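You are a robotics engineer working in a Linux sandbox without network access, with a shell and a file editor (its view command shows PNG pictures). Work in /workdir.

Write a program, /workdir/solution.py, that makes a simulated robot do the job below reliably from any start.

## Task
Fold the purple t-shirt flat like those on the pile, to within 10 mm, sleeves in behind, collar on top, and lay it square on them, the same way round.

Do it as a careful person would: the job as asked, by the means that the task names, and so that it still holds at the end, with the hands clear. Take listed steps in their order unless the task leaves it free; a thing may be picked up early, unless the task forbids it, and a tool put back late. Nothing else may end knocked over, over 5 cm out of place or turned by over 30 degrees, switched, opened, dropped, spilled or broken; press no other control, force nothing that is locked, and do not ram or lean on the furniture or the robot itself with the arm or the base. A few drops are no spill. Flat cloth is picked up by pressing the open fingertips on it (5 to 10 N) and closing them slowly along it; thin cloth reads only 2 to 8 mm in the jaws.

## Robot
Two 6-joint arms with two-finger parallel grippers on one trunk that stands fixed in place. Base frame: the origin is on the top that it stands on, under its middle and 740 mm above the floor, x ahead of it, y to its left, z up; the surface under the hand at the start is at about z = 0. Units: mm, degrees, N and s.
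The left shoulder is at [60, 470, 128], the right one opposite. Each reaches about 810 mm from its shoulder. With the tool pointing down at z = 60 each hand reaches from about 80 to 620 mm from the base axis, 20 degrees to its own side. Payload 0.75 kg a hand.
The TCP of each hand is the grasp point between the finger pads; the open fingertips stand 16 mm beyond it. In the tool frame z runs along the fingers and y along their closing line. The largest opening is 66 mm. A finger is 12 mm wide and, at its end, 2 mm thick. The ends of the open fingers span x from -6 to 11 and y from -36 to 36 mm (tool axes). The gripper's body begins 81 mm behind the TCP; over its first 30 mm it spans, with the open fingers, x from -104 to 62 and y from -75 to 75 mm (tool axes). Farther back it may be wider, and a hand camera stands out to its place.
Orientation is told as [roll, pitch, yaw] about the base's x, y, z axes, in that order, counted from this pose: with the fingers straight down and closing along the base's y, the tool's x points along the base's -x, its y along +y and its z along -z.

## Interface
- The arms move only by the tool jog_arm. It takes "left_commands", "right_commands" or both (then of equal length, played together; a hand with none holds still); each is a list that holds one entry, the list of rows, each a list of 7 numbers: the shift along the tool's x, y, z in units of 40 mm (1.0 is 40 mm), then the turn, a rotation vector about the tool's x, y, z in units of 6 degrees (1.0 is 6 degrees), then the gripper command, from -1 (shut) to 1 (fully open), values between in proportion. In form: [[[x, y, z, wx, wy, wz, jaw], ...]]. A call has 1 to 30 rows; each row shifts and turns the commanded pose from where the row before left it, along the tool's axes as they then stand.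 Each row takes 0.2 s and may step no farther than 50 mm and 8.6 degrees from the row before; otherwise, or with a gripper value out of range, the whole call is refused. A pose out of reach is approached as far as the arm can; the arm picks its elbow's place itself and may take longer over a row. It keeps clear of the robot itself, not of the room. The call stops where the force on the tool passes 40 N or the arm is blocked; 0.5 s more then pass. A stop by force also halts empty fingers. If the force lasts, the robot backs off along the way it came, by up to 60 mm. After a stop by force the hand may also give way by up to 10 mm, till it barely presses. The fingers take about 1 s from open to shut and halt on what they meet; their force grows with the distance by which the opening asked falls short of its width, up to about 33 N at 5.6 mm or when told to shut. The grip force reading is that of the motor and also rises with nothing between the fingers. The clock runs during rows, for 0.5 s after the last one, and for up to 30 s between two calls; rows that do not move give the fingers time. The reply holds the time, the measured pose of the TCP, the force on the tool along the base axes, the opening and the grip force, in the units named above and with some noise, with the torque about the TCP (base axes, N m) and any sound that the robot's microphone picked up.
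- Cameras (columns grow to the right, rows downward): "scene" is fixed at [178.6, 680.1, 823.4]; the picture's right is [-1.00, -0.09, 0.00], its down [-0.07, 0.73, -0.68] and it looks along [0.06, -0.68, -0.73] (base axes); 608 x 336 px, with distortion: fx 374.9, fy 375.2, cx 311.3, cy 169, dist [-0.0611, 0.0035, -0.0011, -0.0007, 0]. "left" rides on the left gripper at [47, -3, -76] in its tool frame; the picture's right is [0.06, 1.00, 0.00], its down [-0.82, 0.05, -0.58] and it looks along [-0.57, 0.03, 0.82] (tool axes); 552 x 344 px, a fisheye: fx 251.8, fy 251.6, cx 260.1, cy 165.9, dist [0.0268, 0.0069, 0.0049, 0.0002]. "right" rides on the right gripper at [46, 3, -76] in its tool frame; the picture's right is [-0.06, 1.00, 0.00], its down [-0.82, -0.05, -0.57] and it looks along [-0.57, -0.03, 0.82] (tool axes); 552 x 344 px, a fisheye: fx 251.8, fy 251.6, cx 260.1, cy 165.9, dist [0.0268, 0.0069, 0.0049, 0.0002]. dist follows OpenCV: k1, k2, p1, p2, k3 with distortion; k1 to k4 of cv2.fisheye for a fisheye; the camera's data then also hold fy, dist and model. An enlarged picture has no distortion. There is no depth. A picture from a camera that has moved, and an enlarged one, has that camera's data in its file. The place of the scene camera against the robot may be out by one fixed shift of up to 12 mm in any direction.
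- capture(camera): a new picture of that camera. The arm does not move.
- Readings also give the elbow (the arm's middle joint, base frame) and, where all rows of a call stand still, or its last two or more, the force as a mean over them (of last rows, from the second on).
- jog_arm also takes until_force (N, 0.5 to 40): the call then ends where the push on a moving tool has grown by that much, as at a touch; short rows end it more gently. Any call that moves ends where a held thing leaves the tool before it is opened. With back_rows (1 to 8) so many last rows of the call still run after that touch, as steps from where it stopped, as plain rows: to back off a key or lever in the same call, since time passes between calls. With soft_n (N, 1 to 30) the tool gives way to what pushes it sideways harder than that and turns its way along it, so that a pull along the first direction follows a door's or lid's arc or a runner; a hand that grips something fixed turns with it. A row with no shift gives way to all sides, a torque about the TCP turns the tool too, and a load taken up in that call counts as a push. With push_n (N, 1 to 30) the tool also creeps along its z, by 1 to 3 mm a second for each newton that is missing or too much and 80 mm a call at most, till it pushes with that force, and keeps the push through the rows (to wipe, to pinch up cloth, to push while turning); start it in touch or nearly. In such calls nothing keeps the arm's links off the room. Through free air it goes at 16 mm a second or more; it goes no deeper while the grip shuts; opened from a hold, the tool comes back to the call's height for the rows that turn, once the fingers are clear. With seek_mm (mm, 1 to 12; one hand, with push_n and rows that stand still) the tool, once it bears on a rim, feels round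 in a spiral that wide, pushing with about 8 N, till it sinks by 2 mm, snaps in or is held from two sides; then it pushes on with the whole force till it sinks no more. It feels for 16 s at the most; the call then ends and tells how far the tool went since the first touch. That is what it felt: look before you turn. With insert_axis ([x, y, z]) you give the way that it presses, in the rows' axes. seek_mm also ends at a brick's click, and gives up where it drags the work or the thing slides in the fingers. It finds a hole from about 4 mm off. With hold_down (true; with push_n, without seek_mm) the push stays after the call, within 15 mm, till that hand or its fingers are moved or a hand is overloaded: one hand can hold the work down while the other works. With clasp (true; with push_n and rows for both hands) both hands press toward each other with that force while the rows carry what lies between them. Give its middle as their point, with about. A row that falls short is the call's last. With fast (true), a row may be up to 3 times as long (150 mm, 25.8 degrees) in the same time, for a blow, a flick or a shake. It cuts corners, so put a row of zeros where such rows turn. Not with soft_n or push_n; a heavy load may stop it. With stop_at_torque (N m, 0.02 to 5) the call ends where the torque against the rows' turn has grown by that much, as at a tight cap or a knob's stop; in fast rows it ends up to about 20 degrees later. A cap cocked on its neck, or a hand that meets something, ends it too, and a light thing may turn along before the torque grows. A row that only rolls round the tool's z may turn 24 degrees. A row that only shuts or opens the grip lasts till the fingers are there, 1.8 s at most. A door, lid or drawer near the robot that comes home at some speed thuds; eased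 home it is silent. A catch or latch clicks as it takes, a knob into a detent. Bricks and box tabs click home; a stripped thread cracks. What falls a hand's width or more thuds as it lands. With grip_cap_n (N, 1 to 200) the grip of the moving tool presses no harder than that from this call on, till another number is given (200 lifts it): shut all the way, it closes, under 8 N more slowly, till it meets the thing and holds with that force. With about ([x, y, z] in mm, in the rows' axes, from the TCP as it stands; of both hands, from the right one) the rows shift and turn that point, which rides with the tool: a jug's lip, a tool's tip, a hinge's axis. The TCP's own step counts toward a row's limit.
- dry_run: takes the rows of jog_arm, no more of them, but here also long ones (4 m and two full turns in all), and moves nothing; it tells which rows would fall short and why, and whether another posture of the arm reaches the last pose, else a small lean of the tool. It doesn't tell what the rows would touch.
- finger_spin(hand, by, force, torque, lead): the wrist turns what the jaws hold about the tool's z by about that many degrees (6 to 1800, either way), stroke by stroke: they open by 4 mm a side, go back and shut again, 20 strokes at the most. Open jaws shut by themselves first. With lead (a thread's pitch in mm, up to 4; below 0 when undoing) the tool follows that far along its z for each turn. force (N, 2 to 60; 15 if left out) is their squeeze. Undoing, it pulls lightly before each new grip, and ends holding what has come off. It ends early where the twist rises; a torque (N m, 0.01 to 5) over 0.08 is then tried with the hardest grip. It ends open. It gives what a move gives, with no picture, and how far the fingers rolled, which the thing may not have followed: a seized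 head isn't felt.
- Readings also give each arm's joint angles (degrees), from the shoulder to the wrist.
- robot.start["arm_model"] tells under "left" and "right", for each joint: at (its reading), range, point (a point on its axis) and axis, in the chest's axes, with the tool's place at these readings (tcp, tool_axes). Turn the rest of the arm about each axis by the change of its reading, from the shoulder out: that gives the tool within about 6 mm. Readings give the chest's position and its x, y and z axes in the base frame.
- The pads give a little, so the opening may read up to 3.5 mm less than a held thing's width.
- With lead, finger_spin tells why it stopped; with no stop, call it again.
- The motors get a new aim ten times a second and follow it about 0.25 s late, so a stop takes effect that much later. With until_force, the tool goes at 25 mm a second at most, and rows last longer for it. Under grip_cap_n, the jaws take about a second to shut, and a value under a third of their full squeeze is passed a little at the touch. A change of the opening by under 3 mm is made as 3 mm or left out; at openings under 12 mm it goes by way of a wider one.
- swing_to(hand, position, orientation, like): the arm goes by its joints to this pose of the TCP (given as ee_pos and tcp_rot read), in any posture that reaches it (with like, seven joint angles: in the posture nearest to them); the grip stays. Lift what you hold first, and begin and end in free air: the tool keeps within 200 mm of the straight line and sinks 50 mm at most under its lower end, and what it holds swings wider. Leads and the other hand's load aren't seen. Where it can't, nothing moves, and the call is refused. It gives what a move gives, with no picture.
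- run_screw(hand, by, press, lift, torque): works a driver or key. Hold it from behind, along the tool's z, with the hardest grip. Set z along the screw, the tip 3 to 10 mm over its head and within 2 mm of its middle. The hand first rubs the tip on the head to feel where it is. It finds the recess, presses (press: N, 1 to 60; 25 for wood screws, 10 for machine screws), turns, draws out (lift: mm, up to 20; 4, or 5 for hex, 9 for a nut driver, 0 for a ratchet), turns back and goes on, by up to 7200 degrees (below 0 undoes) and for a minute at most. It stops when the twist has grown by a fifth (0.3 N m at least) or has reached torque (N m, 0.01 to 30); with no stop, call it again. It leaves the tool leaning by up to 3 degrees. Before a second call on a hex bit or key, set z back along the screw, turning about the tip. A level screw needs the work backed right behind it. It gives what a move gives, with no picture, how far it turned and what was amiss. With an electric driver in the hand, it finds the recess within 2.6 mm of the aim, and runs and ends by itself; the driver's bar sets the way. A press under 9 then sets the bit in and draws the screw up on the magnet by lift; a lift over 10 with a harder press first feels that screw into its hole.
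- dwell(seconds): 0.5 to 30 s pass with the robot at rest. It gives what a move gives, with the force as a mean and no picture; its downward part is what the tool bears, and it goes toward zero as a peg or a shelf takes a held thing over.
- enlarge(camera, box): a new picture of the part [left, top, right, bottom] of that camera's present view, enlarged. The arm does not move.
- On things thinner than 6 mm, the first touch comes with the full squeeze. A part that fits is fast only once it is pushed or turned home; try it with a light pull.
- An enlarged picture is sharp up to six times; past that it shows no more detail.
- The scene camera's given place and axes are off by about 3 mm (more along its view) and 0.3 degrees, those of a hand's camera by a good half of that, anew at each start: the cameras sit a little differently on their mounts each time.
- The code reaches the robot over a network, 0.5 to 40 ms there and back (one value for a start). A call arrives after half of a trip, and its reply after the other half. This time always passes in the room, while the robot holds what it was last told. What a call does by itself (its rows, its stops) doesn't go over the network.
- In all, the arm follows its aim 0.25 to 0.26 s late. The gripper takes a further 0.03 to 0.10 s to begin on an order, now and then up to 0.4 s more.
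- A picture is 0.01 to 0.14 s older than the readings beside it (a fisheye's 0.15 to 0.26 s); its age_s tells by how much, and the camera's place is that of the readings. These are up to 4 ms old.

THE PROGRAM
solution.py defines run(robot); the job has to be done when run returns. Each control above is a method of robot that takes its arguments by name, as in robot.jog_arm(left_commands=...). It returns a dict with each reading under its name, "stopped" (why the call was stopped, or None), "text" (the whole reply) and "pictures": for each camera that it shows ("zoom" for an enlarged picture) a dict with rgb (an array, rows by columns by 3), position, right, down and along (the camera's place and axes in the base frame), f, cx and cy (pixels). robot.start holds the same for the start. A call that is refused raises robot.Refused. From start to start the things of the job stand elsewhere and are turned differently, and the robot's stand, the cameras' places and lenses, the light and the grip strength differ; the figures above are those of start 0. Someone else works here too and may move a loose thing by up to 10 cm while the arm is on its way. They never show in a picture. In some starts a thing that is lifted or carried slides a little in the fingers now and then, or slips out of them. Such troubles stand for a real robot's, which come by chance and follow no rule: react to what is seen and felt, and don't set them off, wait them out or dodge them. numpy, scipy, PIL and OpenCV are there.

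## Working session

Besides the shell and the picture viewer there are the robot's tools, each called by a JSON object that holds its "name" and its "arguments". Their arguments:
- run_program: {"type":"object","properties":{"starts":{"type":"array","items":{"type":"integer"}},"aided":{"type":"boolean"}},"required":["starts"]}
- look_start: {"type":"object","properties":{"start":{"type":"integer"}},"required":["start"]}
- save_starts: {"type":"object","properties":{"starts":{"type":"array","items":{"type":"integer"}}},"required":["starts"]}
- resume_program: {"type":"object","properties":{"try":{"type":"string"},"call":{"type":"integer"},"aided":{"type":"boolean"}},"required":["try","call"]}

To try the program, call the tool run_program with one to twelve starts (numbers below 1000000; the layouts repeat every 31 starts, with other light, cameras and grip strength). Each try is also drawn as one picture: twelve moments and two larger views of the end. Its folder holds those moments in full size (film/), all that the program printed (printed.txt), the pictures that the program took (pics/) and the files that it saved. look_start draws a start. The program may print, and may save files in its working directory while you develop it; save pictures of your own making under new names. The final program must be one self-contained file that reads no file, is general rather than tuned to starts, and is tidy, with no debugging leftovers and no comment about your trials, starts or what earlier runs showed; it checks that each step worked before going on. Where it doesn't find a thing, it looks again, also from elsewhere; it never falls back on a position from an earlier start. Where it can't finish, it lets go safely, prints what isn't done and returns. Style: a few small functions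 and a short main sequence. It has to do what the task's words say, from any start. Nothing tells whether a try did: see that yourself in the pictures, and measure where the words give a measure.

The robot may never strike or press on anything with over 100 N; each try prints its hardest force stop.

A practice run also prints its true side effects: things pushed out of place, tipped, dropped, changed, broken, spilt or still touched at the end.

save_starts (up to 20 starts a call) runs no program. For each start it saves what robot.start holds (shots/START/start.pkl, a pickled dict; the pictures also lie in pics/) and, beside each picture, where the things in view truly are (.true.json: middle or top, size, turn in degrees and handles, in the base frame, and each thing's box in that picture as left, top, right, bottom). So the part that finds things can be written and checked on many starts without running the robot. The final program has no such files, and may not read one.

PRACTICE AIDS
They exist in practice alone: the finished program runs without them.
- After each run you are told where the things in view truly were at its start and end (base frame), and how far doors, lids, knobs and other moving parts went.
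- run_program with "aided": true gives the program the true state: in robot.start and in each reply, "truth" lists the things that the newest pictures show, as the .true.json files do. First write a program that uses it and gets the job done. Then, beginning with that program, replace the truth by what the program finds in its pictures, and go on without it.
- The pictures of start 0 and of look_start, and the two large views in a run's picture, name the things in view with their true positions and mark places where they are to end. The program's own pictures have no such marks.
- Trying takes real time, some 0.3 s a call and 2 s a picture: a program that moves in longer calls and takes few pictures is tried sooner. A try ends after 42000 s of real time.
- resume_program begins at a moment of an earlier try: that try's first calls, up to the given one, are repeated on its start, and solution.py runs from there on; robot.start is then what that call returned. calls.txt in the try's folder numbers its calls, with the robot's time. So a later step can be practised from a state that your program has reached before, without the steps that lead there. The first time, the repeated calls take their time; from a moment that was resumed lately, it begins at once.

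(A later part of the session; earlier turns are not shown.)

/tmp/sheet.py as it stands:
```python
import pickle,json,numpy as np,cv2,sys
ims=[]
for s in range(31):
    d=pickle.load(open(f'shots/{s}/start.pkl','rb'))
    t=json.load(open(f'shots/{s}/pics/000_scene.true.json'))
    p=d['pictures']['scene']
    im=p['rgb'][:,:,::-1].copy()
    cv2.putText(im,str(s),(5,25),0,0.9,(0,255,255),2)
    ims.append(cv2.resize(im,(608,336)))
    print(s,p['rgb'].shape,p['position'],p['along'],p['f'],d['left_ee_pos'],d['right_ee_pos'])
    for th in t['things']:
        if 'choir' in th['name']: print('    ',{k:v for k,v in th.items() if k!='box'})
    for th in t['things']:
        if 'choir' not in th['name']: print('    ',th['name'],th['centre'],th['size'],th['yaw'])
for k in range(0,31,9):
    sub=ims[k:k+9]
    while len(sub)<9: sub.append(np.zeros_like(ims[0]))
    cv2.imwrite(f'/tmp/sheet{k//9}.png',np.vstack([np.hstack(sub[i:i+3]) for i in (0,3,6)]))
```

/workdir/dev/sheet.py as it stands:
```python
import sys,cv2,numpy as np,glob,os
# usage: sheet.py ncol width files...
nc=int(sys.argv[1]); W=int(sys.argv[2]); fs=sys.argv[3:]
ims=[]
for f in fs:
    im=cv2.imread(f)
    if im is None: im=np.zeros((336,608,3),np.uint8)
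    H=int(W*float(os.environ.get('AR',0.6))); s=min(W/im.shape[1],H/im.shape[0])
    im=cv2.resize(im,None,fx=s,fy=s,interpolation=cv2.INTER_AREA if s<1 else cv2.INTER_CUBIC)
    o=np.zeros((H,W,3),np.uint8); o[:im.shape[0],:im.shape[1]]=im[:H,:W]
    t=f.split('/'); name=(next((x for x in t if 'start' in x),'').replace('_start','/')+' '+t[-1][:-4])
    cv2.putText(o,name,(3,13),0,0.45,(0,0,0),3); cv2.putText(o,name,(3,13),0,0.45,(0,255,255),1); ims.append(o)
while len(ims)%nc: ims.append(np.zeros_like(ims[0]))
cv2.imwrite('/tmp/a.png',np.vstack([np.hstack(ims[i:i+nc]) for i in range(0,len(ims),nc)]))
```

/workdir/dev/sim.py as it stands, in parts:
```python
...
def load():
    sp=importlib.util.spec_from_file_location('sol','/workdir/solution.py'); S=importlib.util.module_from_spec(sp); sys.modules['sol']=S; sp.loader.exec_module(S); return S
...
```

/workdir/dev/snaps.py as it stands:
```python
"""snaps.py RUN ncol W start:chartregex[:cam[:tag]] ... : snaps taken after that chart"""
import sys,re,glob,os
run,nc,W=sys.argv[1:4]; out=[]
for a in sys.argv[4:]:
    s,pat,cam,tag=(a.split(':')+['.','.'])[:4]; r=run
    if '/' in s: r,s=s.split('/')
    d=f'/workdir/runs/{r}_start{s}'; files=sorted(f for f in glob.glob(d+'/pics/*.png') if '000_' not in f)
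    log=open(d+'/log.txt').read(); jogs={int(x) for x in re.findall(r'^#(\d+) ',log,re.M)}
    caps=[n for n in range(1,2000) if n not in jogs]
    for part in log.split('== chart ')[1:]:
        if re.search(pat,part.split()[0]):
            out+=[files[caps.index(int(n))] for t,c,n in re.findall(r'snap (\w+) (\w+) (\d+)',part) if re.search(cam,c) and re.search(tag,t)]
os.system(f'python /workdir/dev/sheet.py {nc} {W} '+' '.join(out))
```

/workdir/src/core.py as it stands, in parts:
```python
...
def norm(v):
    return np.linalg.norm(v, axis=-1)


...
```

View /tmp/a.png

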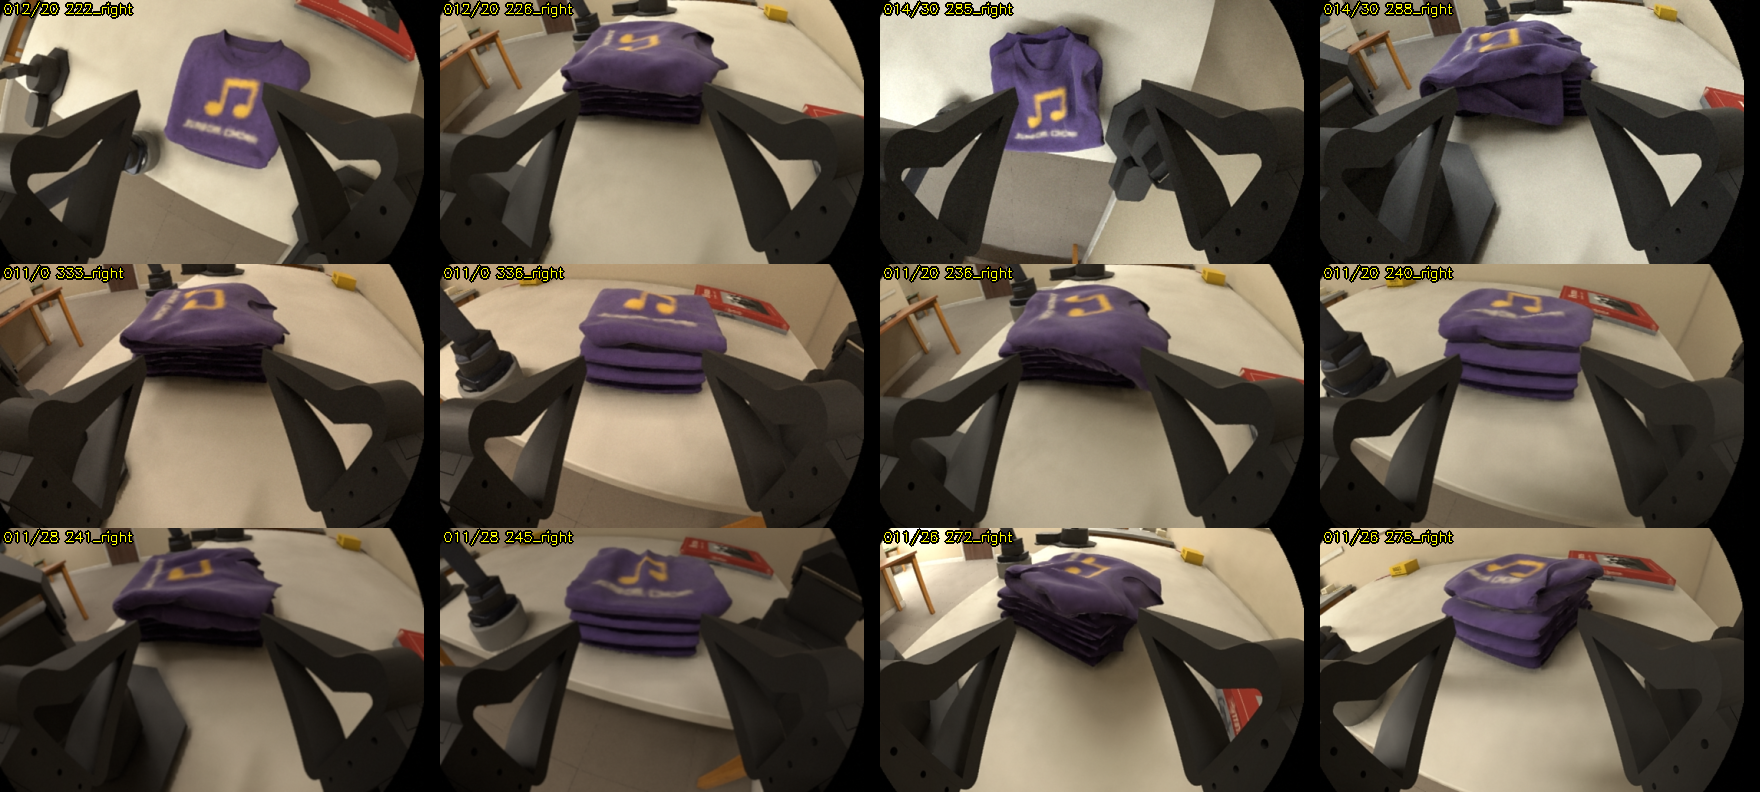

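```bash
cd /workdir/dev; ROW=1 NOL=1 python charts.py 016 0.43 8 60,560,-80,450 '0:sleeve|_corner$|half' '20:sleeve|_corner$|half' '12:sleeve|_corner$|half' '3:sleeve|_corner$|half'  '1:sleeve|_corner$|half' '14:sleeve|_corner$|half|15_f' '21:sleeve|_corner$|half|1[24]_f'; cd ../runs; for s in 0 20 12 3 1 14 21 6; do echo "$s $(grep -m1 -o "'corner'.*'hem': [0-9]*" 016_start$s/log.txt)"; grep profile 016_start$s/log.txt | tail -1;  grep package 016_start$s/log.txt | head -1; done
```

```text
0 'corner': 72, 'cv': 24, 'half': ('left', 'right'), 'hem': 405
profile [[68, 71, 73, 74, 74, 81, 79], [84, 88, 90, 93, 96, 99, 100]]
package Frame(origin=array([221.9, 195. ]), angle=np.float64(168.45338606855344)) [183.5 218. ]
20 'corner': 78, 'cv': 24, 'half': ('left', 'right'), 'hem': 405
profile [[67, 75, 80, 84, 88, 85, 82], [67, 77, 95, 96, 94, 98, 97]]
package Frame(origin=array([227.2, 206.7]), angle=np.float64(161.2156492683385)) [179.4 200.3]
12 'corner': 78, 'cv': 24, 'half': ('left',), 'hem': 418
profile [[69, 83, 91, 91, 86, 82, 76], [61, 83, 88, 97, 101, 100, 97]]
package Frame(origin=array([214.9, 198.4]), angle=np.float64(164.13077933015572)) [189.7 212.1]
3 'corner': 78, 'cv': 14, 'half': ('left',), 'hem': 405
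profile [[54, 78, 94, 106, 111, 112, 106], [78, 79, 82, 84, 90, 99, 91]]
package Frame(origin=array([250.6, 200.3]), angle=np.float64(163.5430608254547)) [186.2 268.8]
1 'corner': 72, 'cv': 24, 'half': ('left', 'right'), 'hem': 418
profile [[93, 93, 91, 90, 91, 91, 91], [68, 75, 85, 94, 93, 91, 87]]
package Frame(origin=array([209.5, 219.5]), angle=np.float64(157.04770419754885)) [181.4 208.6]
14 'corner': 72, 'cv': 14, 'half': ('left',), 'hem': 418
profile [[69, 81, 86, 94, 91, 85, 79], [68, 77, 86, 92, 101, 107, 104]]
package Frame(origin=array([288.6, 269.9]), angle=np.float64(148.60172337022948)) [225.4 260.7]
21 'corner': 78, 'cv': 14, 'half': ('left',), 'hem': 418
profile [[82, 92, 94, 96, 94, 92, 84], [73, 81, 88, 94, 96, 98, 99]]
package Frame(origin=array([259. , 190.4]), angle=np.float64(167.62104338550478)) [200.  247.2]
6 'corner': 72, 'cv': 14, 'half': ('left',), 'hem': 405
profile [[119, 114, 86, 86, 88, 91, 92], [159, 157, 157, 161, 219, 206, 143]]
```

View /tmp/a.png

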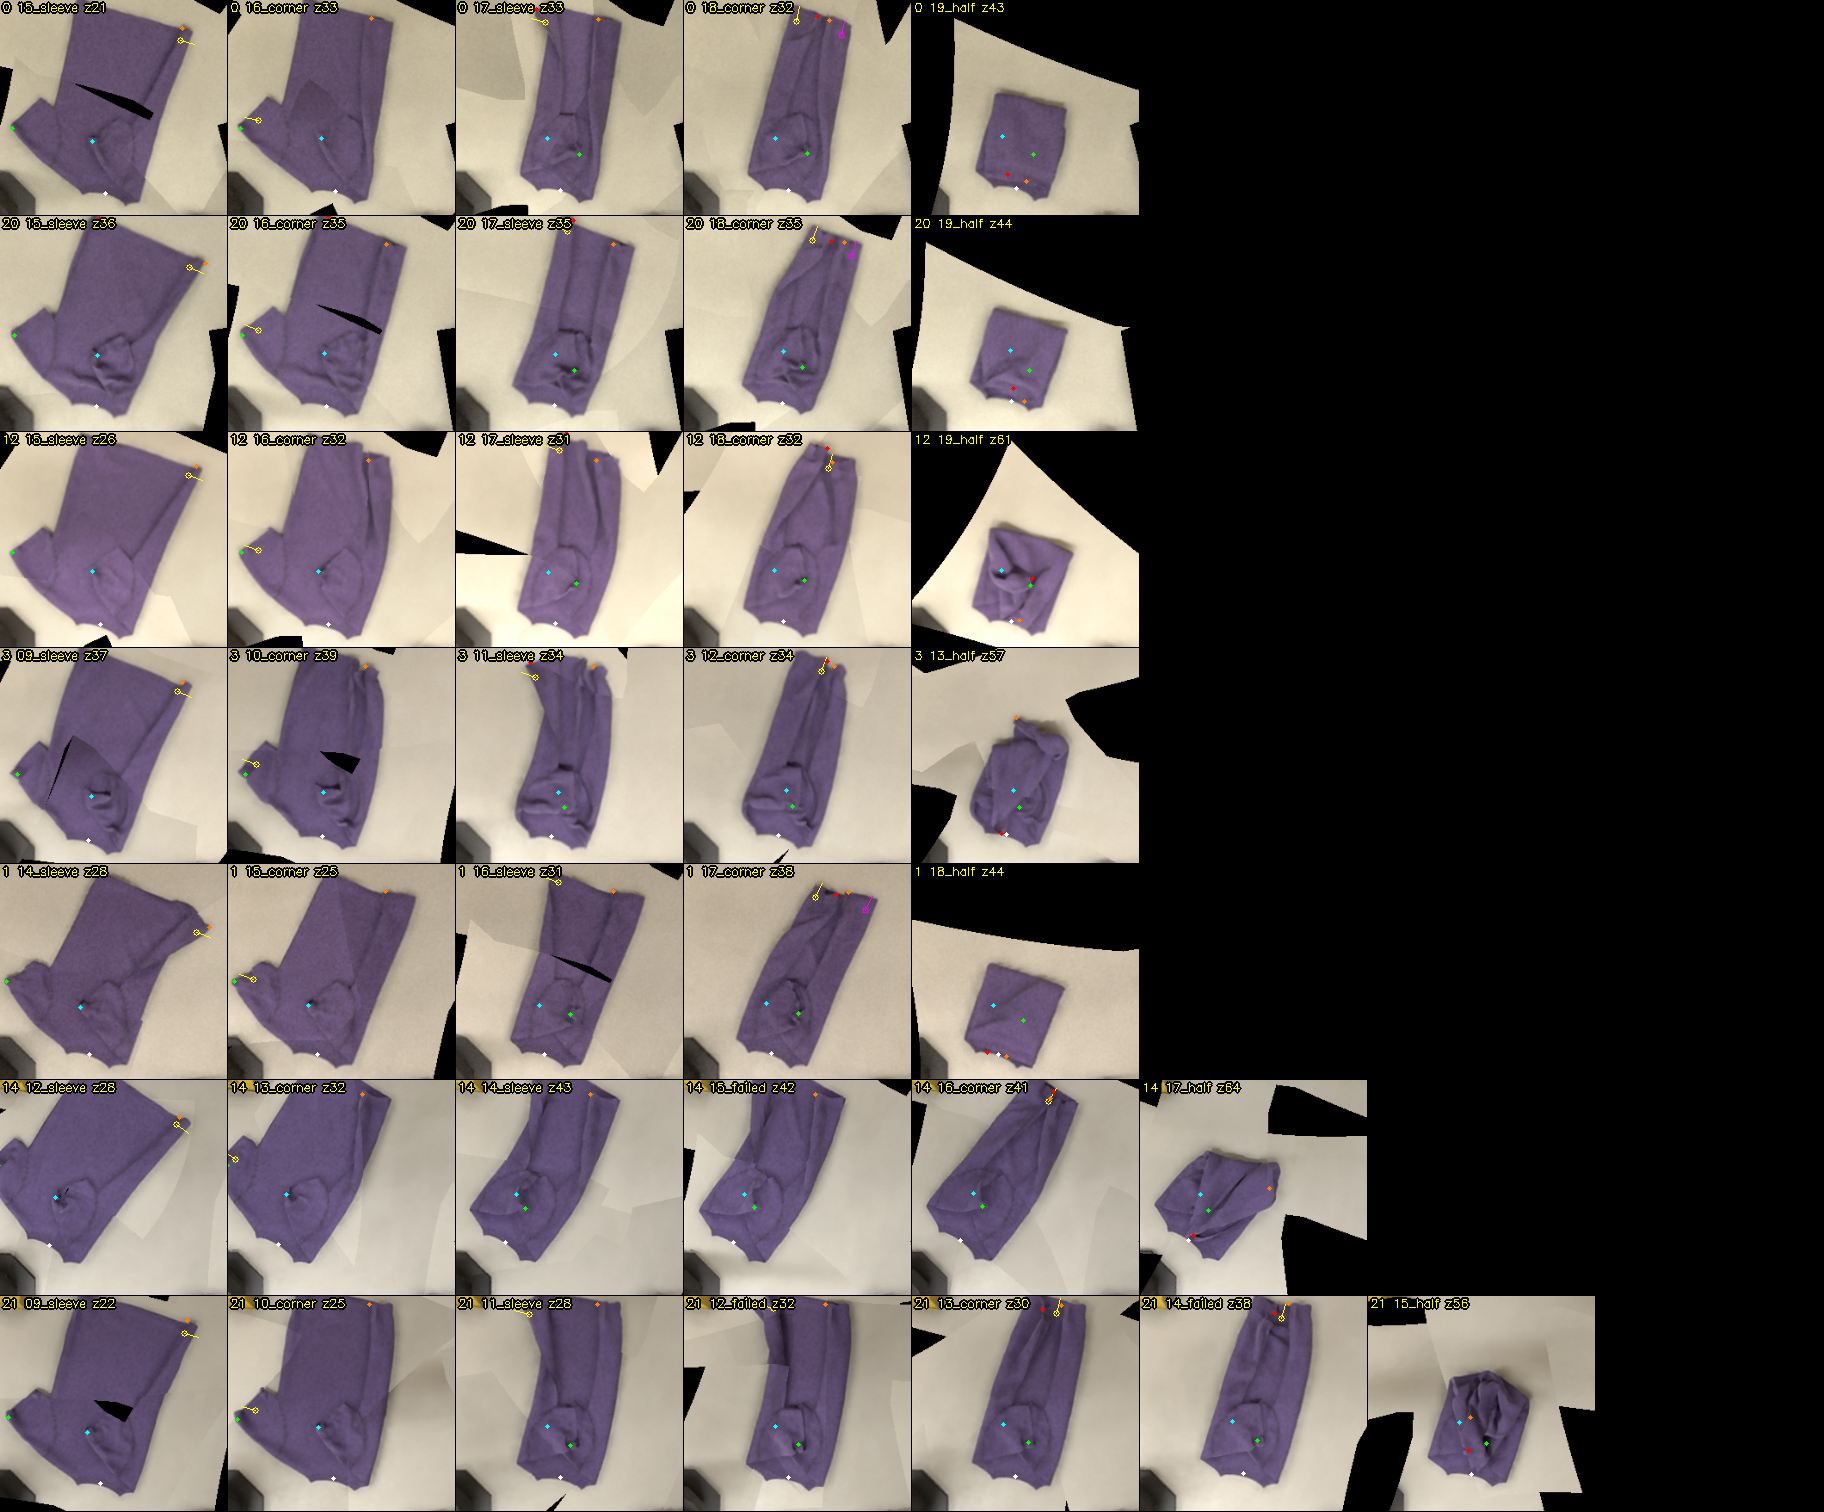

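```bash
cd /workdir/dev; GAM=0.7 ROW=1 NOG=1 python charts.py 016 1.0 4 370,600,-80,320 '0:15_sl|16_co|17_sl|18_co' '20:15_sl|16_co|17_sl|18_co' '1:14_sl|15_co|16_sl|17_co' '21:09_sl|10_co|11_sl|13_co' '6:13_sl|14_fa|15_fa'; cp /tmp/a.png /tmp/b.png; python snaps.py 016 4 440 '0:15_sl' '0:17_sl' '20:15_sl' '20:17_sl' '21:11_sl' '6:13_sl'
```

```text
(no output)
```

View /tmp/b.png

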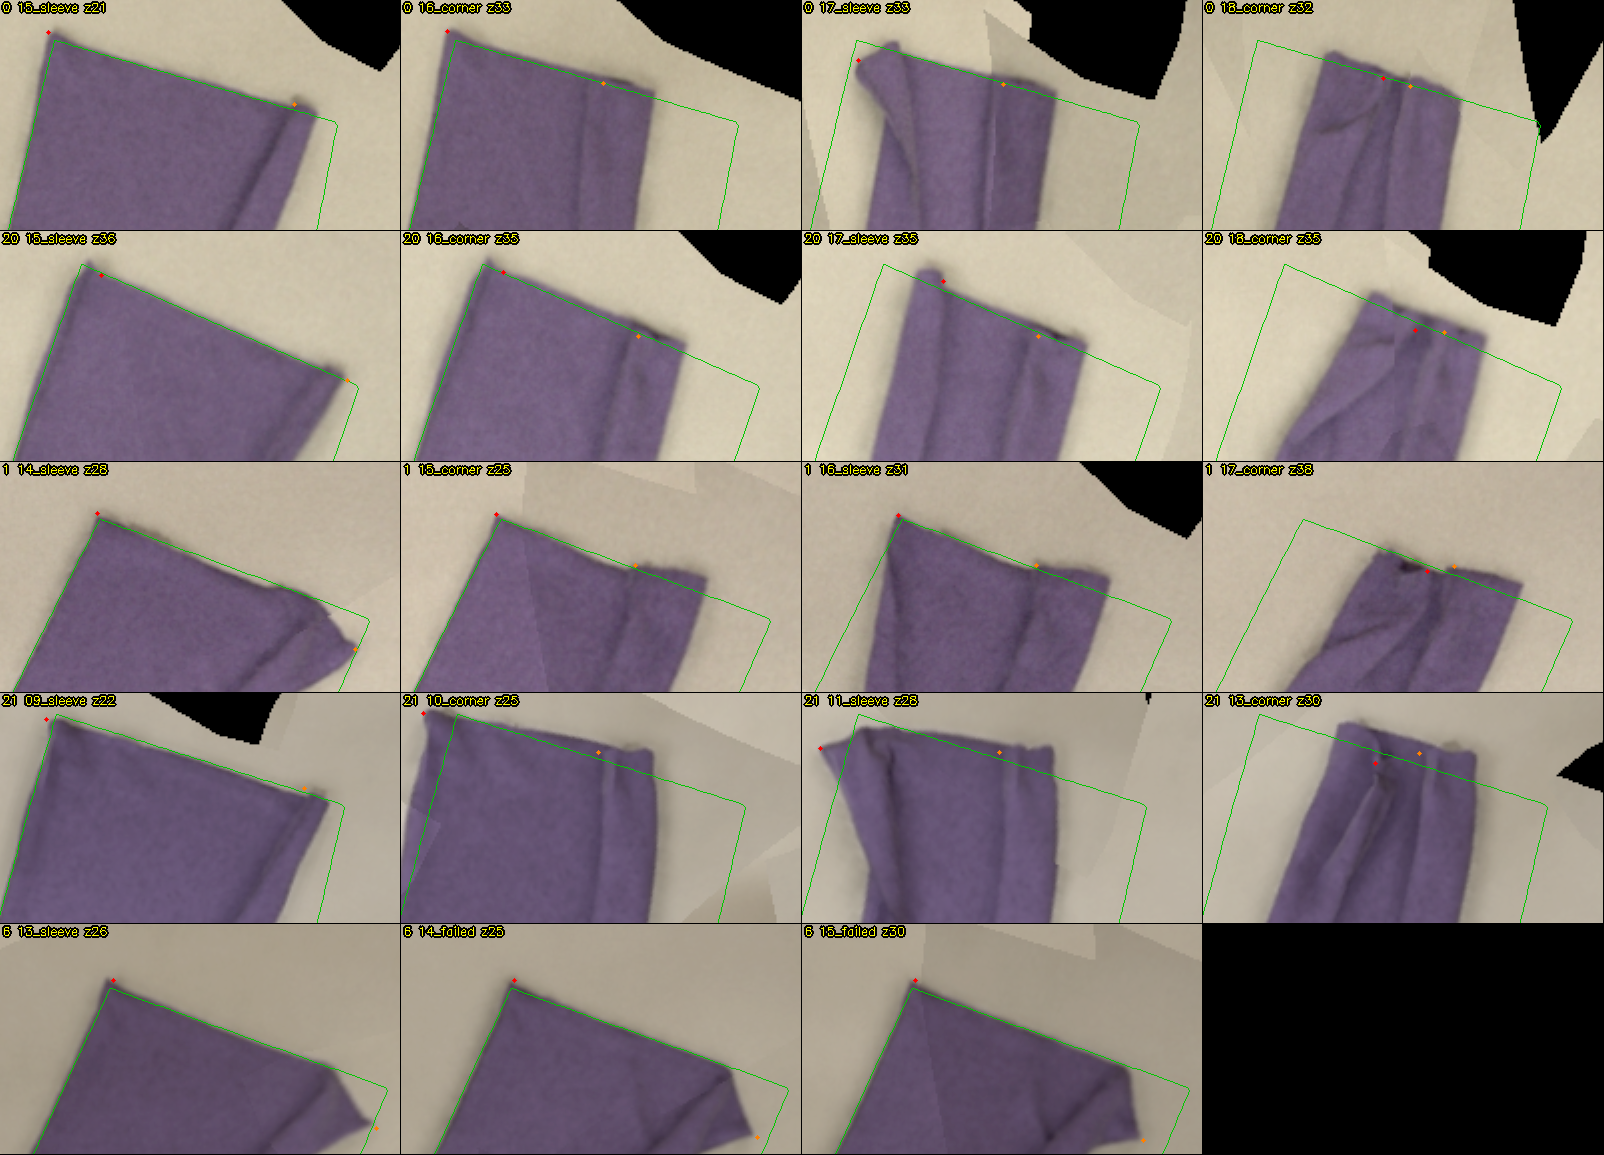

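View /tmp/a.png

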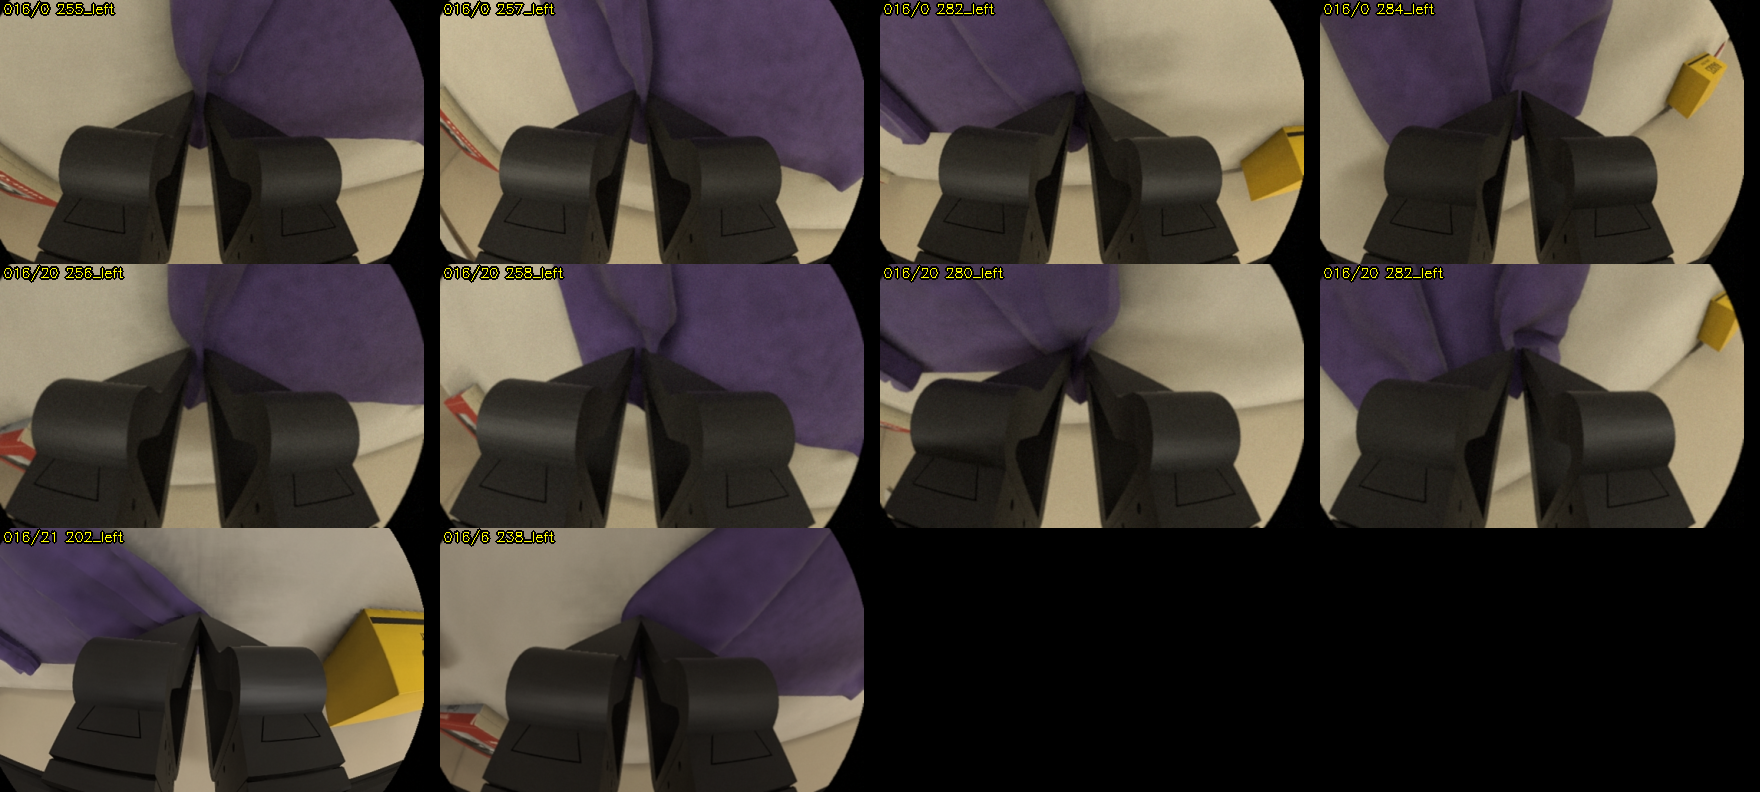

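```bash
cd /workdir/runs; python - <<'E'
import pickle,glob,numpy as np
c=pickle.load(open('012_start20/c08_end.pkl','rb')); print(c['truth']); print(c['pile'])
for f in sorted(glob.glob('01[1-6]*/c*_end.pkl')):
    c=pickle.load(open(f,'rb')); t=c['truth']; p=c['pile']
    print(f[:-4],{k:np.round(v).tolist() for k,v in t.items() if k in('size','yaw','top_z')},np.round(np.subtract(t['centre'],p['centre'])),round(p['yaw']))
E
cat /workdir/dev/sim.py | head -50; wc /workdir/dev/mock.py
```

```text
{'name': 'purple choir t-shirt', 'centre': [186.0, -161.0, 75.0], 'corners': [[265.0, -48.0, 65.0], [76.0, -80.0, 72.0], [101.0, -255.0, 73.0], [293.0, -257.0, 76.0]], 'top_z': 95.0, 'own_corners': [[266.0, -114.0, 73.0], [271.0, -205.0, 76.0], [253.0, -166.0, 77.0], [227.0, -173.0, 75.0]], 'lies_open': 0.3, 'neck': [299.0, -151.0, 63.0]}
{'name': 'folded purple t-shirt', 'centre': [186.0, -160.0, 52.0], 'size': [189.0, 229.0, 21.0], 'yaw': -82.0, 'tilt': 0, 'foot_top_z': [42.0, 62.0]}
011_start0/c20_end {'top_z': 102.0} [ -3. -13.  25.] -77
011_start20/c14_end {'top_z': 95.0} [16. -7. 21.] -82
011_start26/c16_end {'top_z': 101.0} [18.  9. 22.] -109
011_start27/c15_end {'top_z': 122.0} [40. -5. 33.] -72
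011_start28/c14_end {'top_z': 99.0} [ -7. -14.  21.] -81
011_start30/c15_end {'top_z': 121.0} [42.  0. 30.] -76
012_start20/c08_end {'top_z': 95.0} [ 0. -1. 23.] -82
014_start30/c11_end {'top_z': 99.0} [-33. -24.  21.] -76
016_start0/c21_end {'top_z': 127.0} [-37. -11.  21.] -77
016_start0/c22_end {'top_z': 121.0} [-81. -26.   1.] -77
016_start1/c20_end {'top_z': 115.0} [-71.  60.  -6.] -94
016_start12/c21_end {'top_z': 108.0} [-22. -13.  27.] -70
016_start12/c22_end {'top_z': 114.0} [-38. -14.  27.] -70
016_start14/c21_end {'top_z': 103.0} [ 2. 35.  8.] -65
016_start14/c22_end {'top_z': 99.0} [-7. 27. 11.] -65
016_start20/c21_end {'top_z': 122.0} [ 0. -9. 34.] -81
016_start3/c15_end {'top_z': 104.0} [-29.  52.   7.] -122
"""kinematic stand-in with a flat painted table: python sim.py START"""
import sys,os,pickle,json,importlib.util,numpy as np,cv2
sys.path.insert(0,'/workdir/dev'); import lib
from lib import A,Ro,R0,SH
class Sim:
    class Refused(Exception): pass
    def __init__(s,n,S):
        s.S=S; s.start=pickle.load(open(f'/workdir/shots/{n}/start.pkl','rb')); s.start['truth']=json.load(open(f'/workdir/shots/{n}/pics/000_scene.true.json'))['things']
        s.r=dict(s.start); s.P={h:list(lib.pose(s.r,h)) for h in SH}; s.rng=np.random.default_rng(n)
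        s.d={h:np.r_[0,0,0,s.rng.uniform(-4,4,3)] for h in SH}; s.log=[]
        s.mount={h:(s.P[h][1].T@(c['position']-s.P[h][0]),s.P[h][1].T@np.c_[c['right'],c['down'],c['along']]) for h,c in s.start['pictures'].items() if h in SH}
        t=max([t for t in s.start['truth'] if 'folded' in t['name']],key=lambda t:t['centre'][2]); s.pile=S.Frame(A(t['centre'][:2]),t['yaw']+90)
        s.shapes=[A([t for t in s.start['truth'] if 'choir' in t['name']][0]['corners'])[:,:2]]
        F=S.Frame; P=S.PATTERN; box=lambda a,b,c,d:A([[a,c],[b,c],[b,d],[a,d]],float); f=F(A([505.,110]),161); g=F(A([190.,230]),-21)
        rope=[A([[345,520],[290,200],[340,90],[400,250]],float)]; tri=[F(A([627.,236]),207).world(np.c_[P[:,0],P[:,1].clip(200,500)])]
        clip=lambda a,b,c=0:[f.world(np.c_[P[:,0].clip(a,b),P[:,1].clip(c,500)])]
        s.script=[rope,tri,clip(-300,300)]; s.clip=clip; s.tail=True
        s.tri=F(A([520.,60]),140)
        if os.environ.get('FLAT'): s.shapes=clip(-300,300); s.script=[]; s.d={h:np.zeros(6) for h in SH}
    def jog_arm(s,**k):
        r=dict(s.r); r['text']=''; s.log.append(k)
        for h in SH:
            for row in k.get(h+'_commands',[[]])[0]:
                assert np.linalg.norm(row[:3])*40<=50 and np.linalg.norm(row[3:6])*6<=8.6 and abs(row[6])<=1,row
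                p,R=s.P[h]; s.P[h]=[p+R@row[:3]*40,R@Ro.from_rotvec(A(row[3:6])*6,degrees=True).as_matrix()]
                if not lib.ok(h,*s.P[h],0): s.bad=getattr(s,'bad',0)+1; (s.bad<4) and print('   sim: unreachable',h,s.P[h][0].round(),lib.ik(h,*s.P[h]))
                r[h+'_finger_gap']=max(3,33*(row[6]+1))
            r[h+'_ee_pos']=s.P[h][0].round(1).tolist(); r[h+'_tcp_rot']=Ro.from_matrix(s.P[h][1]@R0).as_euler('xyz',degrees=True).round(1).tolist()
        if any(s.r[h+'_finger_gap']<4<r[h+'_finger_gap'] for h in SH) and s.script: s.shapes=s.script.pop(0)
        elif not s.script and any(s.r[h+'_finger_gap']<4<r[h+'_finger_gap'] for h in SH):
            import traceback; fr=sys._getframe(); L={}
            while fr: L[fr.f_code.co_name]=fr.f_locals; fr=fr.f_back
            if 'fold_corner' in L: s.shapes=s.clip(-92,300) if L['fold_corner']['side']<0 else s.clip(-92,92)
            if 'fold_side' in L: s.shapes=s.clip(-92,300)
            if 'fold_half' in L: s.shapes=s.clip(-92,92,205)
            if 'put_on_pile' in L: s.shapes=[]
        r['time']+=0.5+0.2*max(len(k.get(h+'_commands',[[]])[0]) for h in SH); s.r=r; return r
    def capture(s,camera):
        if camera=='scene': return {}
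        h=camera; p,R=s.P[h]; t,R=s.S.forward(h,s.S.inverse(h,p+16*R[:,2],R)+s.d[h]); p=t-16*R[:,2]
        c=dict(s.start['pictures'][h]); c['position']=p+R@s.mount[h][0]; c['right'],c['down'],c['along']=(R@s.mount[h][1]).T
        im=np.full((344*2,552*2,3),(200,190,170),np.uint8)
        def poly(P,z,col):
            P=np.concatenate([np.linspace(a,b,12) for a,b in zip(P,np.roll(P,-1,0))]); u=lib.project(c,np.c_[P,np.full(len(P),z)])
            cv2.fillPoly(im,[((u*2+.5)*16).astype(np.int32)],col,cv2.LINE_AA,4)
        box=lambda a,b,v=0:s.pile.world(A([[-a,v-b],[a,v-b],[a,v+b],[-a,v+b]]))
        for P in s.shapes: poly(P,3,(90,60,130))
        poly(box(94,114),62,(90,60,130)); poly(box(20,22,-19),62,(220,170,60)); poly(box(67,5,-74),62,(210,200,210))
        c['rgb']=cv2.resize(im,(552,344),interpolation=cv2.INTER_AREA); return {'pictures':{h:c}}
def load():
  22   85 1478 /workdir/dev/mock.py
```

```bash
cd /workdir/runs; python - <<'E'
import pickle,glob,numpy as np,re
n=0
for d in sorted(glob.glob('0*_start*')):
    P=[]
    for f in sorted(glob.glob(d+'/c[0-9]*.pkl')):
        try: c=pickle.load(open(f,'rb'))
        except Exception: continue
        if c.get('pile'): P.append((f.split('/')[-1][:-4],np.array(c['pile']['centre'][:2]),c['pile']['yaw']))
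    n+=bool(P)
    for a,b in zip(P,P[1:]):
        if np.linalg.norm(a[1]-b[1])>4: print(d,a,b)
print(n)
E
grep -l "left the tool" 0*/log.txt | tr '\n' ' '; echo; python - <<'E'
import pickle,glob,numpy as np,json
T=pickle.load(open('/workdir/dev/truth.pkl','rb')); print(type(T), len(T))
import os
for d in sorted(glob.glob('/workdir/runs/0*_start*')):
    f=glob.glob(d+'/c*_heap.pkl'); s=d.split('start')[-1]
    p=f'/workdir/shots/{s}/pics/000_scene.true.json'
    if f and os.path.exists(p):
        t=[x for x in json.load(open(p))['things'] if 'choir' in x['name']]; c=pickle.load(open(f[0],'rb')).get('truth')
        if t and c and np.linalg.norm(np.subtract(t[0]['centre'],c['centre']))>5: print(d[-14:],t[0]['centre'],c['centre'])
E
```

```text
009_start2 ('c05_failed', array([ 284., -121.]), -89.0) ('c06_failed', array([ 316., -121.]), -90.0)
009_start2 ('c06_failed', array([ 316., -121.]), -90.0) ('c07_failed', array([ 322., -123.]), -91.0)
009_start2 ('c08_rope', array([ 322., -123.]), -91.0) ('c09_pull', array([ 320., -134.]), -93.0)
009_start8 ('c12_half', array([ 174., -224.]), -108.0) ('c13_end', array([ 169., -223.]), -109.0)
010_start0 ('c06_shoulders', array([ 180., -184.]), -77.0) ('c07_failed', array([ 175., -212.]), -76.0)
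010_start0 ('c10_half', array([ 175., -212.]), -76.0) ('c11_end', array([ 134., -148.]), -105.0)
016_start12 ('c20_pile', array([ 257., -259.]), -67.0) ('c21_end', array([ 260., -255.]), -70.0)
61
006_start25/log.txt 008_start0/log.txt 009_start2/log.txt 009_start9/log.txt 011_start24/log.txt 016_start26/log.txt 
<class 'dict'> 31
```

```bash
cd /workdir/runs; for f in 016*/log.txt; do grep -A1 -E "== chart .*(shoulders|smooth)" $f | grep -v "^--" | paste - - | sed -E "s/after call.*'top_z': ([0-9]+).*shirt [0-9] .*area/z\1/" | cut -c12-120 | awk -v s=${f%/*} '{print substr(s,10), $0}' ; done | grep -v "^.*XX" | awk '{print $1,$2,$3,$4,"all",$16,"sl",$18,$19}' | paste - - | column -t
```

```text
bash: column: command not found
```

```bash
cd /workdir/runs; for f in 016*/log.txt; do grep -A1 -E "== chart .*(shoulders|smooth)" $f | grep -v "^--" | paste - - | sed -E "s/after call.*'top_z': ([0-9]+).*shirt [0-9] .*area/z\1/" | cut -c12-120 | awk -v s=${f%/*} '{print substr(s,10), $0}' ; done | awk '{printf "%s %s %s %d all %s sl %s %s\n",$1,substr($2,2,3),$3,$4/1000,$16,$18,$19}' | paste - - -
```

```text
0 sho z29 131 all 0.82 sl 0.12 0.82	0 smo z23 135 all 0.91 sl 0.65 0.85	0 smo z23 138 all 0.89 sl 0.71 1.00
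0 sho z25 134 all 0.87 sl 0.47 0.71	0 smo z26 136 all 0.90 sl 0.50 0.85	0 smo z26 138 all 0.89 sl 0.56 1.00
1 sho z41 121 all 0.71 sl 0.00 1.00	1 sho z23 135 all 0.94 sl 1.00 0.68	1 smo z25 137 all 0.96 sl 1.00 0.85
1 smo z23 138 all 0.96 sl 0.94 0.79	12 sho z23 135 all 0.87 sl 0.09 1.00	12 smo z22 137 all 0.90 sl 0.26 1.00
12 smo z22 138 all 0.87 sl 0.18 0.94	12 sho z21 140 all 0.94 sl 1.00 0.68	12 smo z20 141 all 0.98 sl 1.00 0.94
12 smo z17 142 all 0.93 sl 1.00 0.62	14 sho z34 141 all 0.85 sl 1.00 0.00	14 smo z34 141 all 0.86 sl 0.97 0.06
14 smo z32 143 all 0.88 sl 1.00 0.03	20 sho z28 132 all 0.84 sl 0.82 0.79	20 smo z26 133 all 0.86 sl 0.68 0.82
20 smo z27 135 all 0.89 sl 0.74 0.91	21 sho z20 145 all 0.99 sl 1.00 1.00	21 smo z20 144 all 0.97 sl 0.94 1.00
21 smo z20 146 all 0.98 sl 0.97 0.97	24 sho z32 125 all 0.67 sl 0.38 0.00	24 smo z32 128 all 0.79 sl 0.03 0.65
24 smo z32 130 all 0.83 sl 0.03 0.82	27 sho z27 134 all 0.87 sl 0.09 1.00	27 smo z28 135 all 0.86 sl 0.06 1.00
27 smo z28 137 all 0.86 sl 0.06 0.94	3 sho z36 129 all 0.82 sl 0.18 0.74	3 smo z27 133 all 0.86 sl 0.26 0.85
3 smo z27 133 all 0.87 sl 0.71 0.94	6 sho z22 137 all 0.94 sl 0.97 0.79	6 smo z23 138 all 0.96 sl 1.00 0.88
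6 smo z20 140 all 0.96 sl 1.00 0.76		
```

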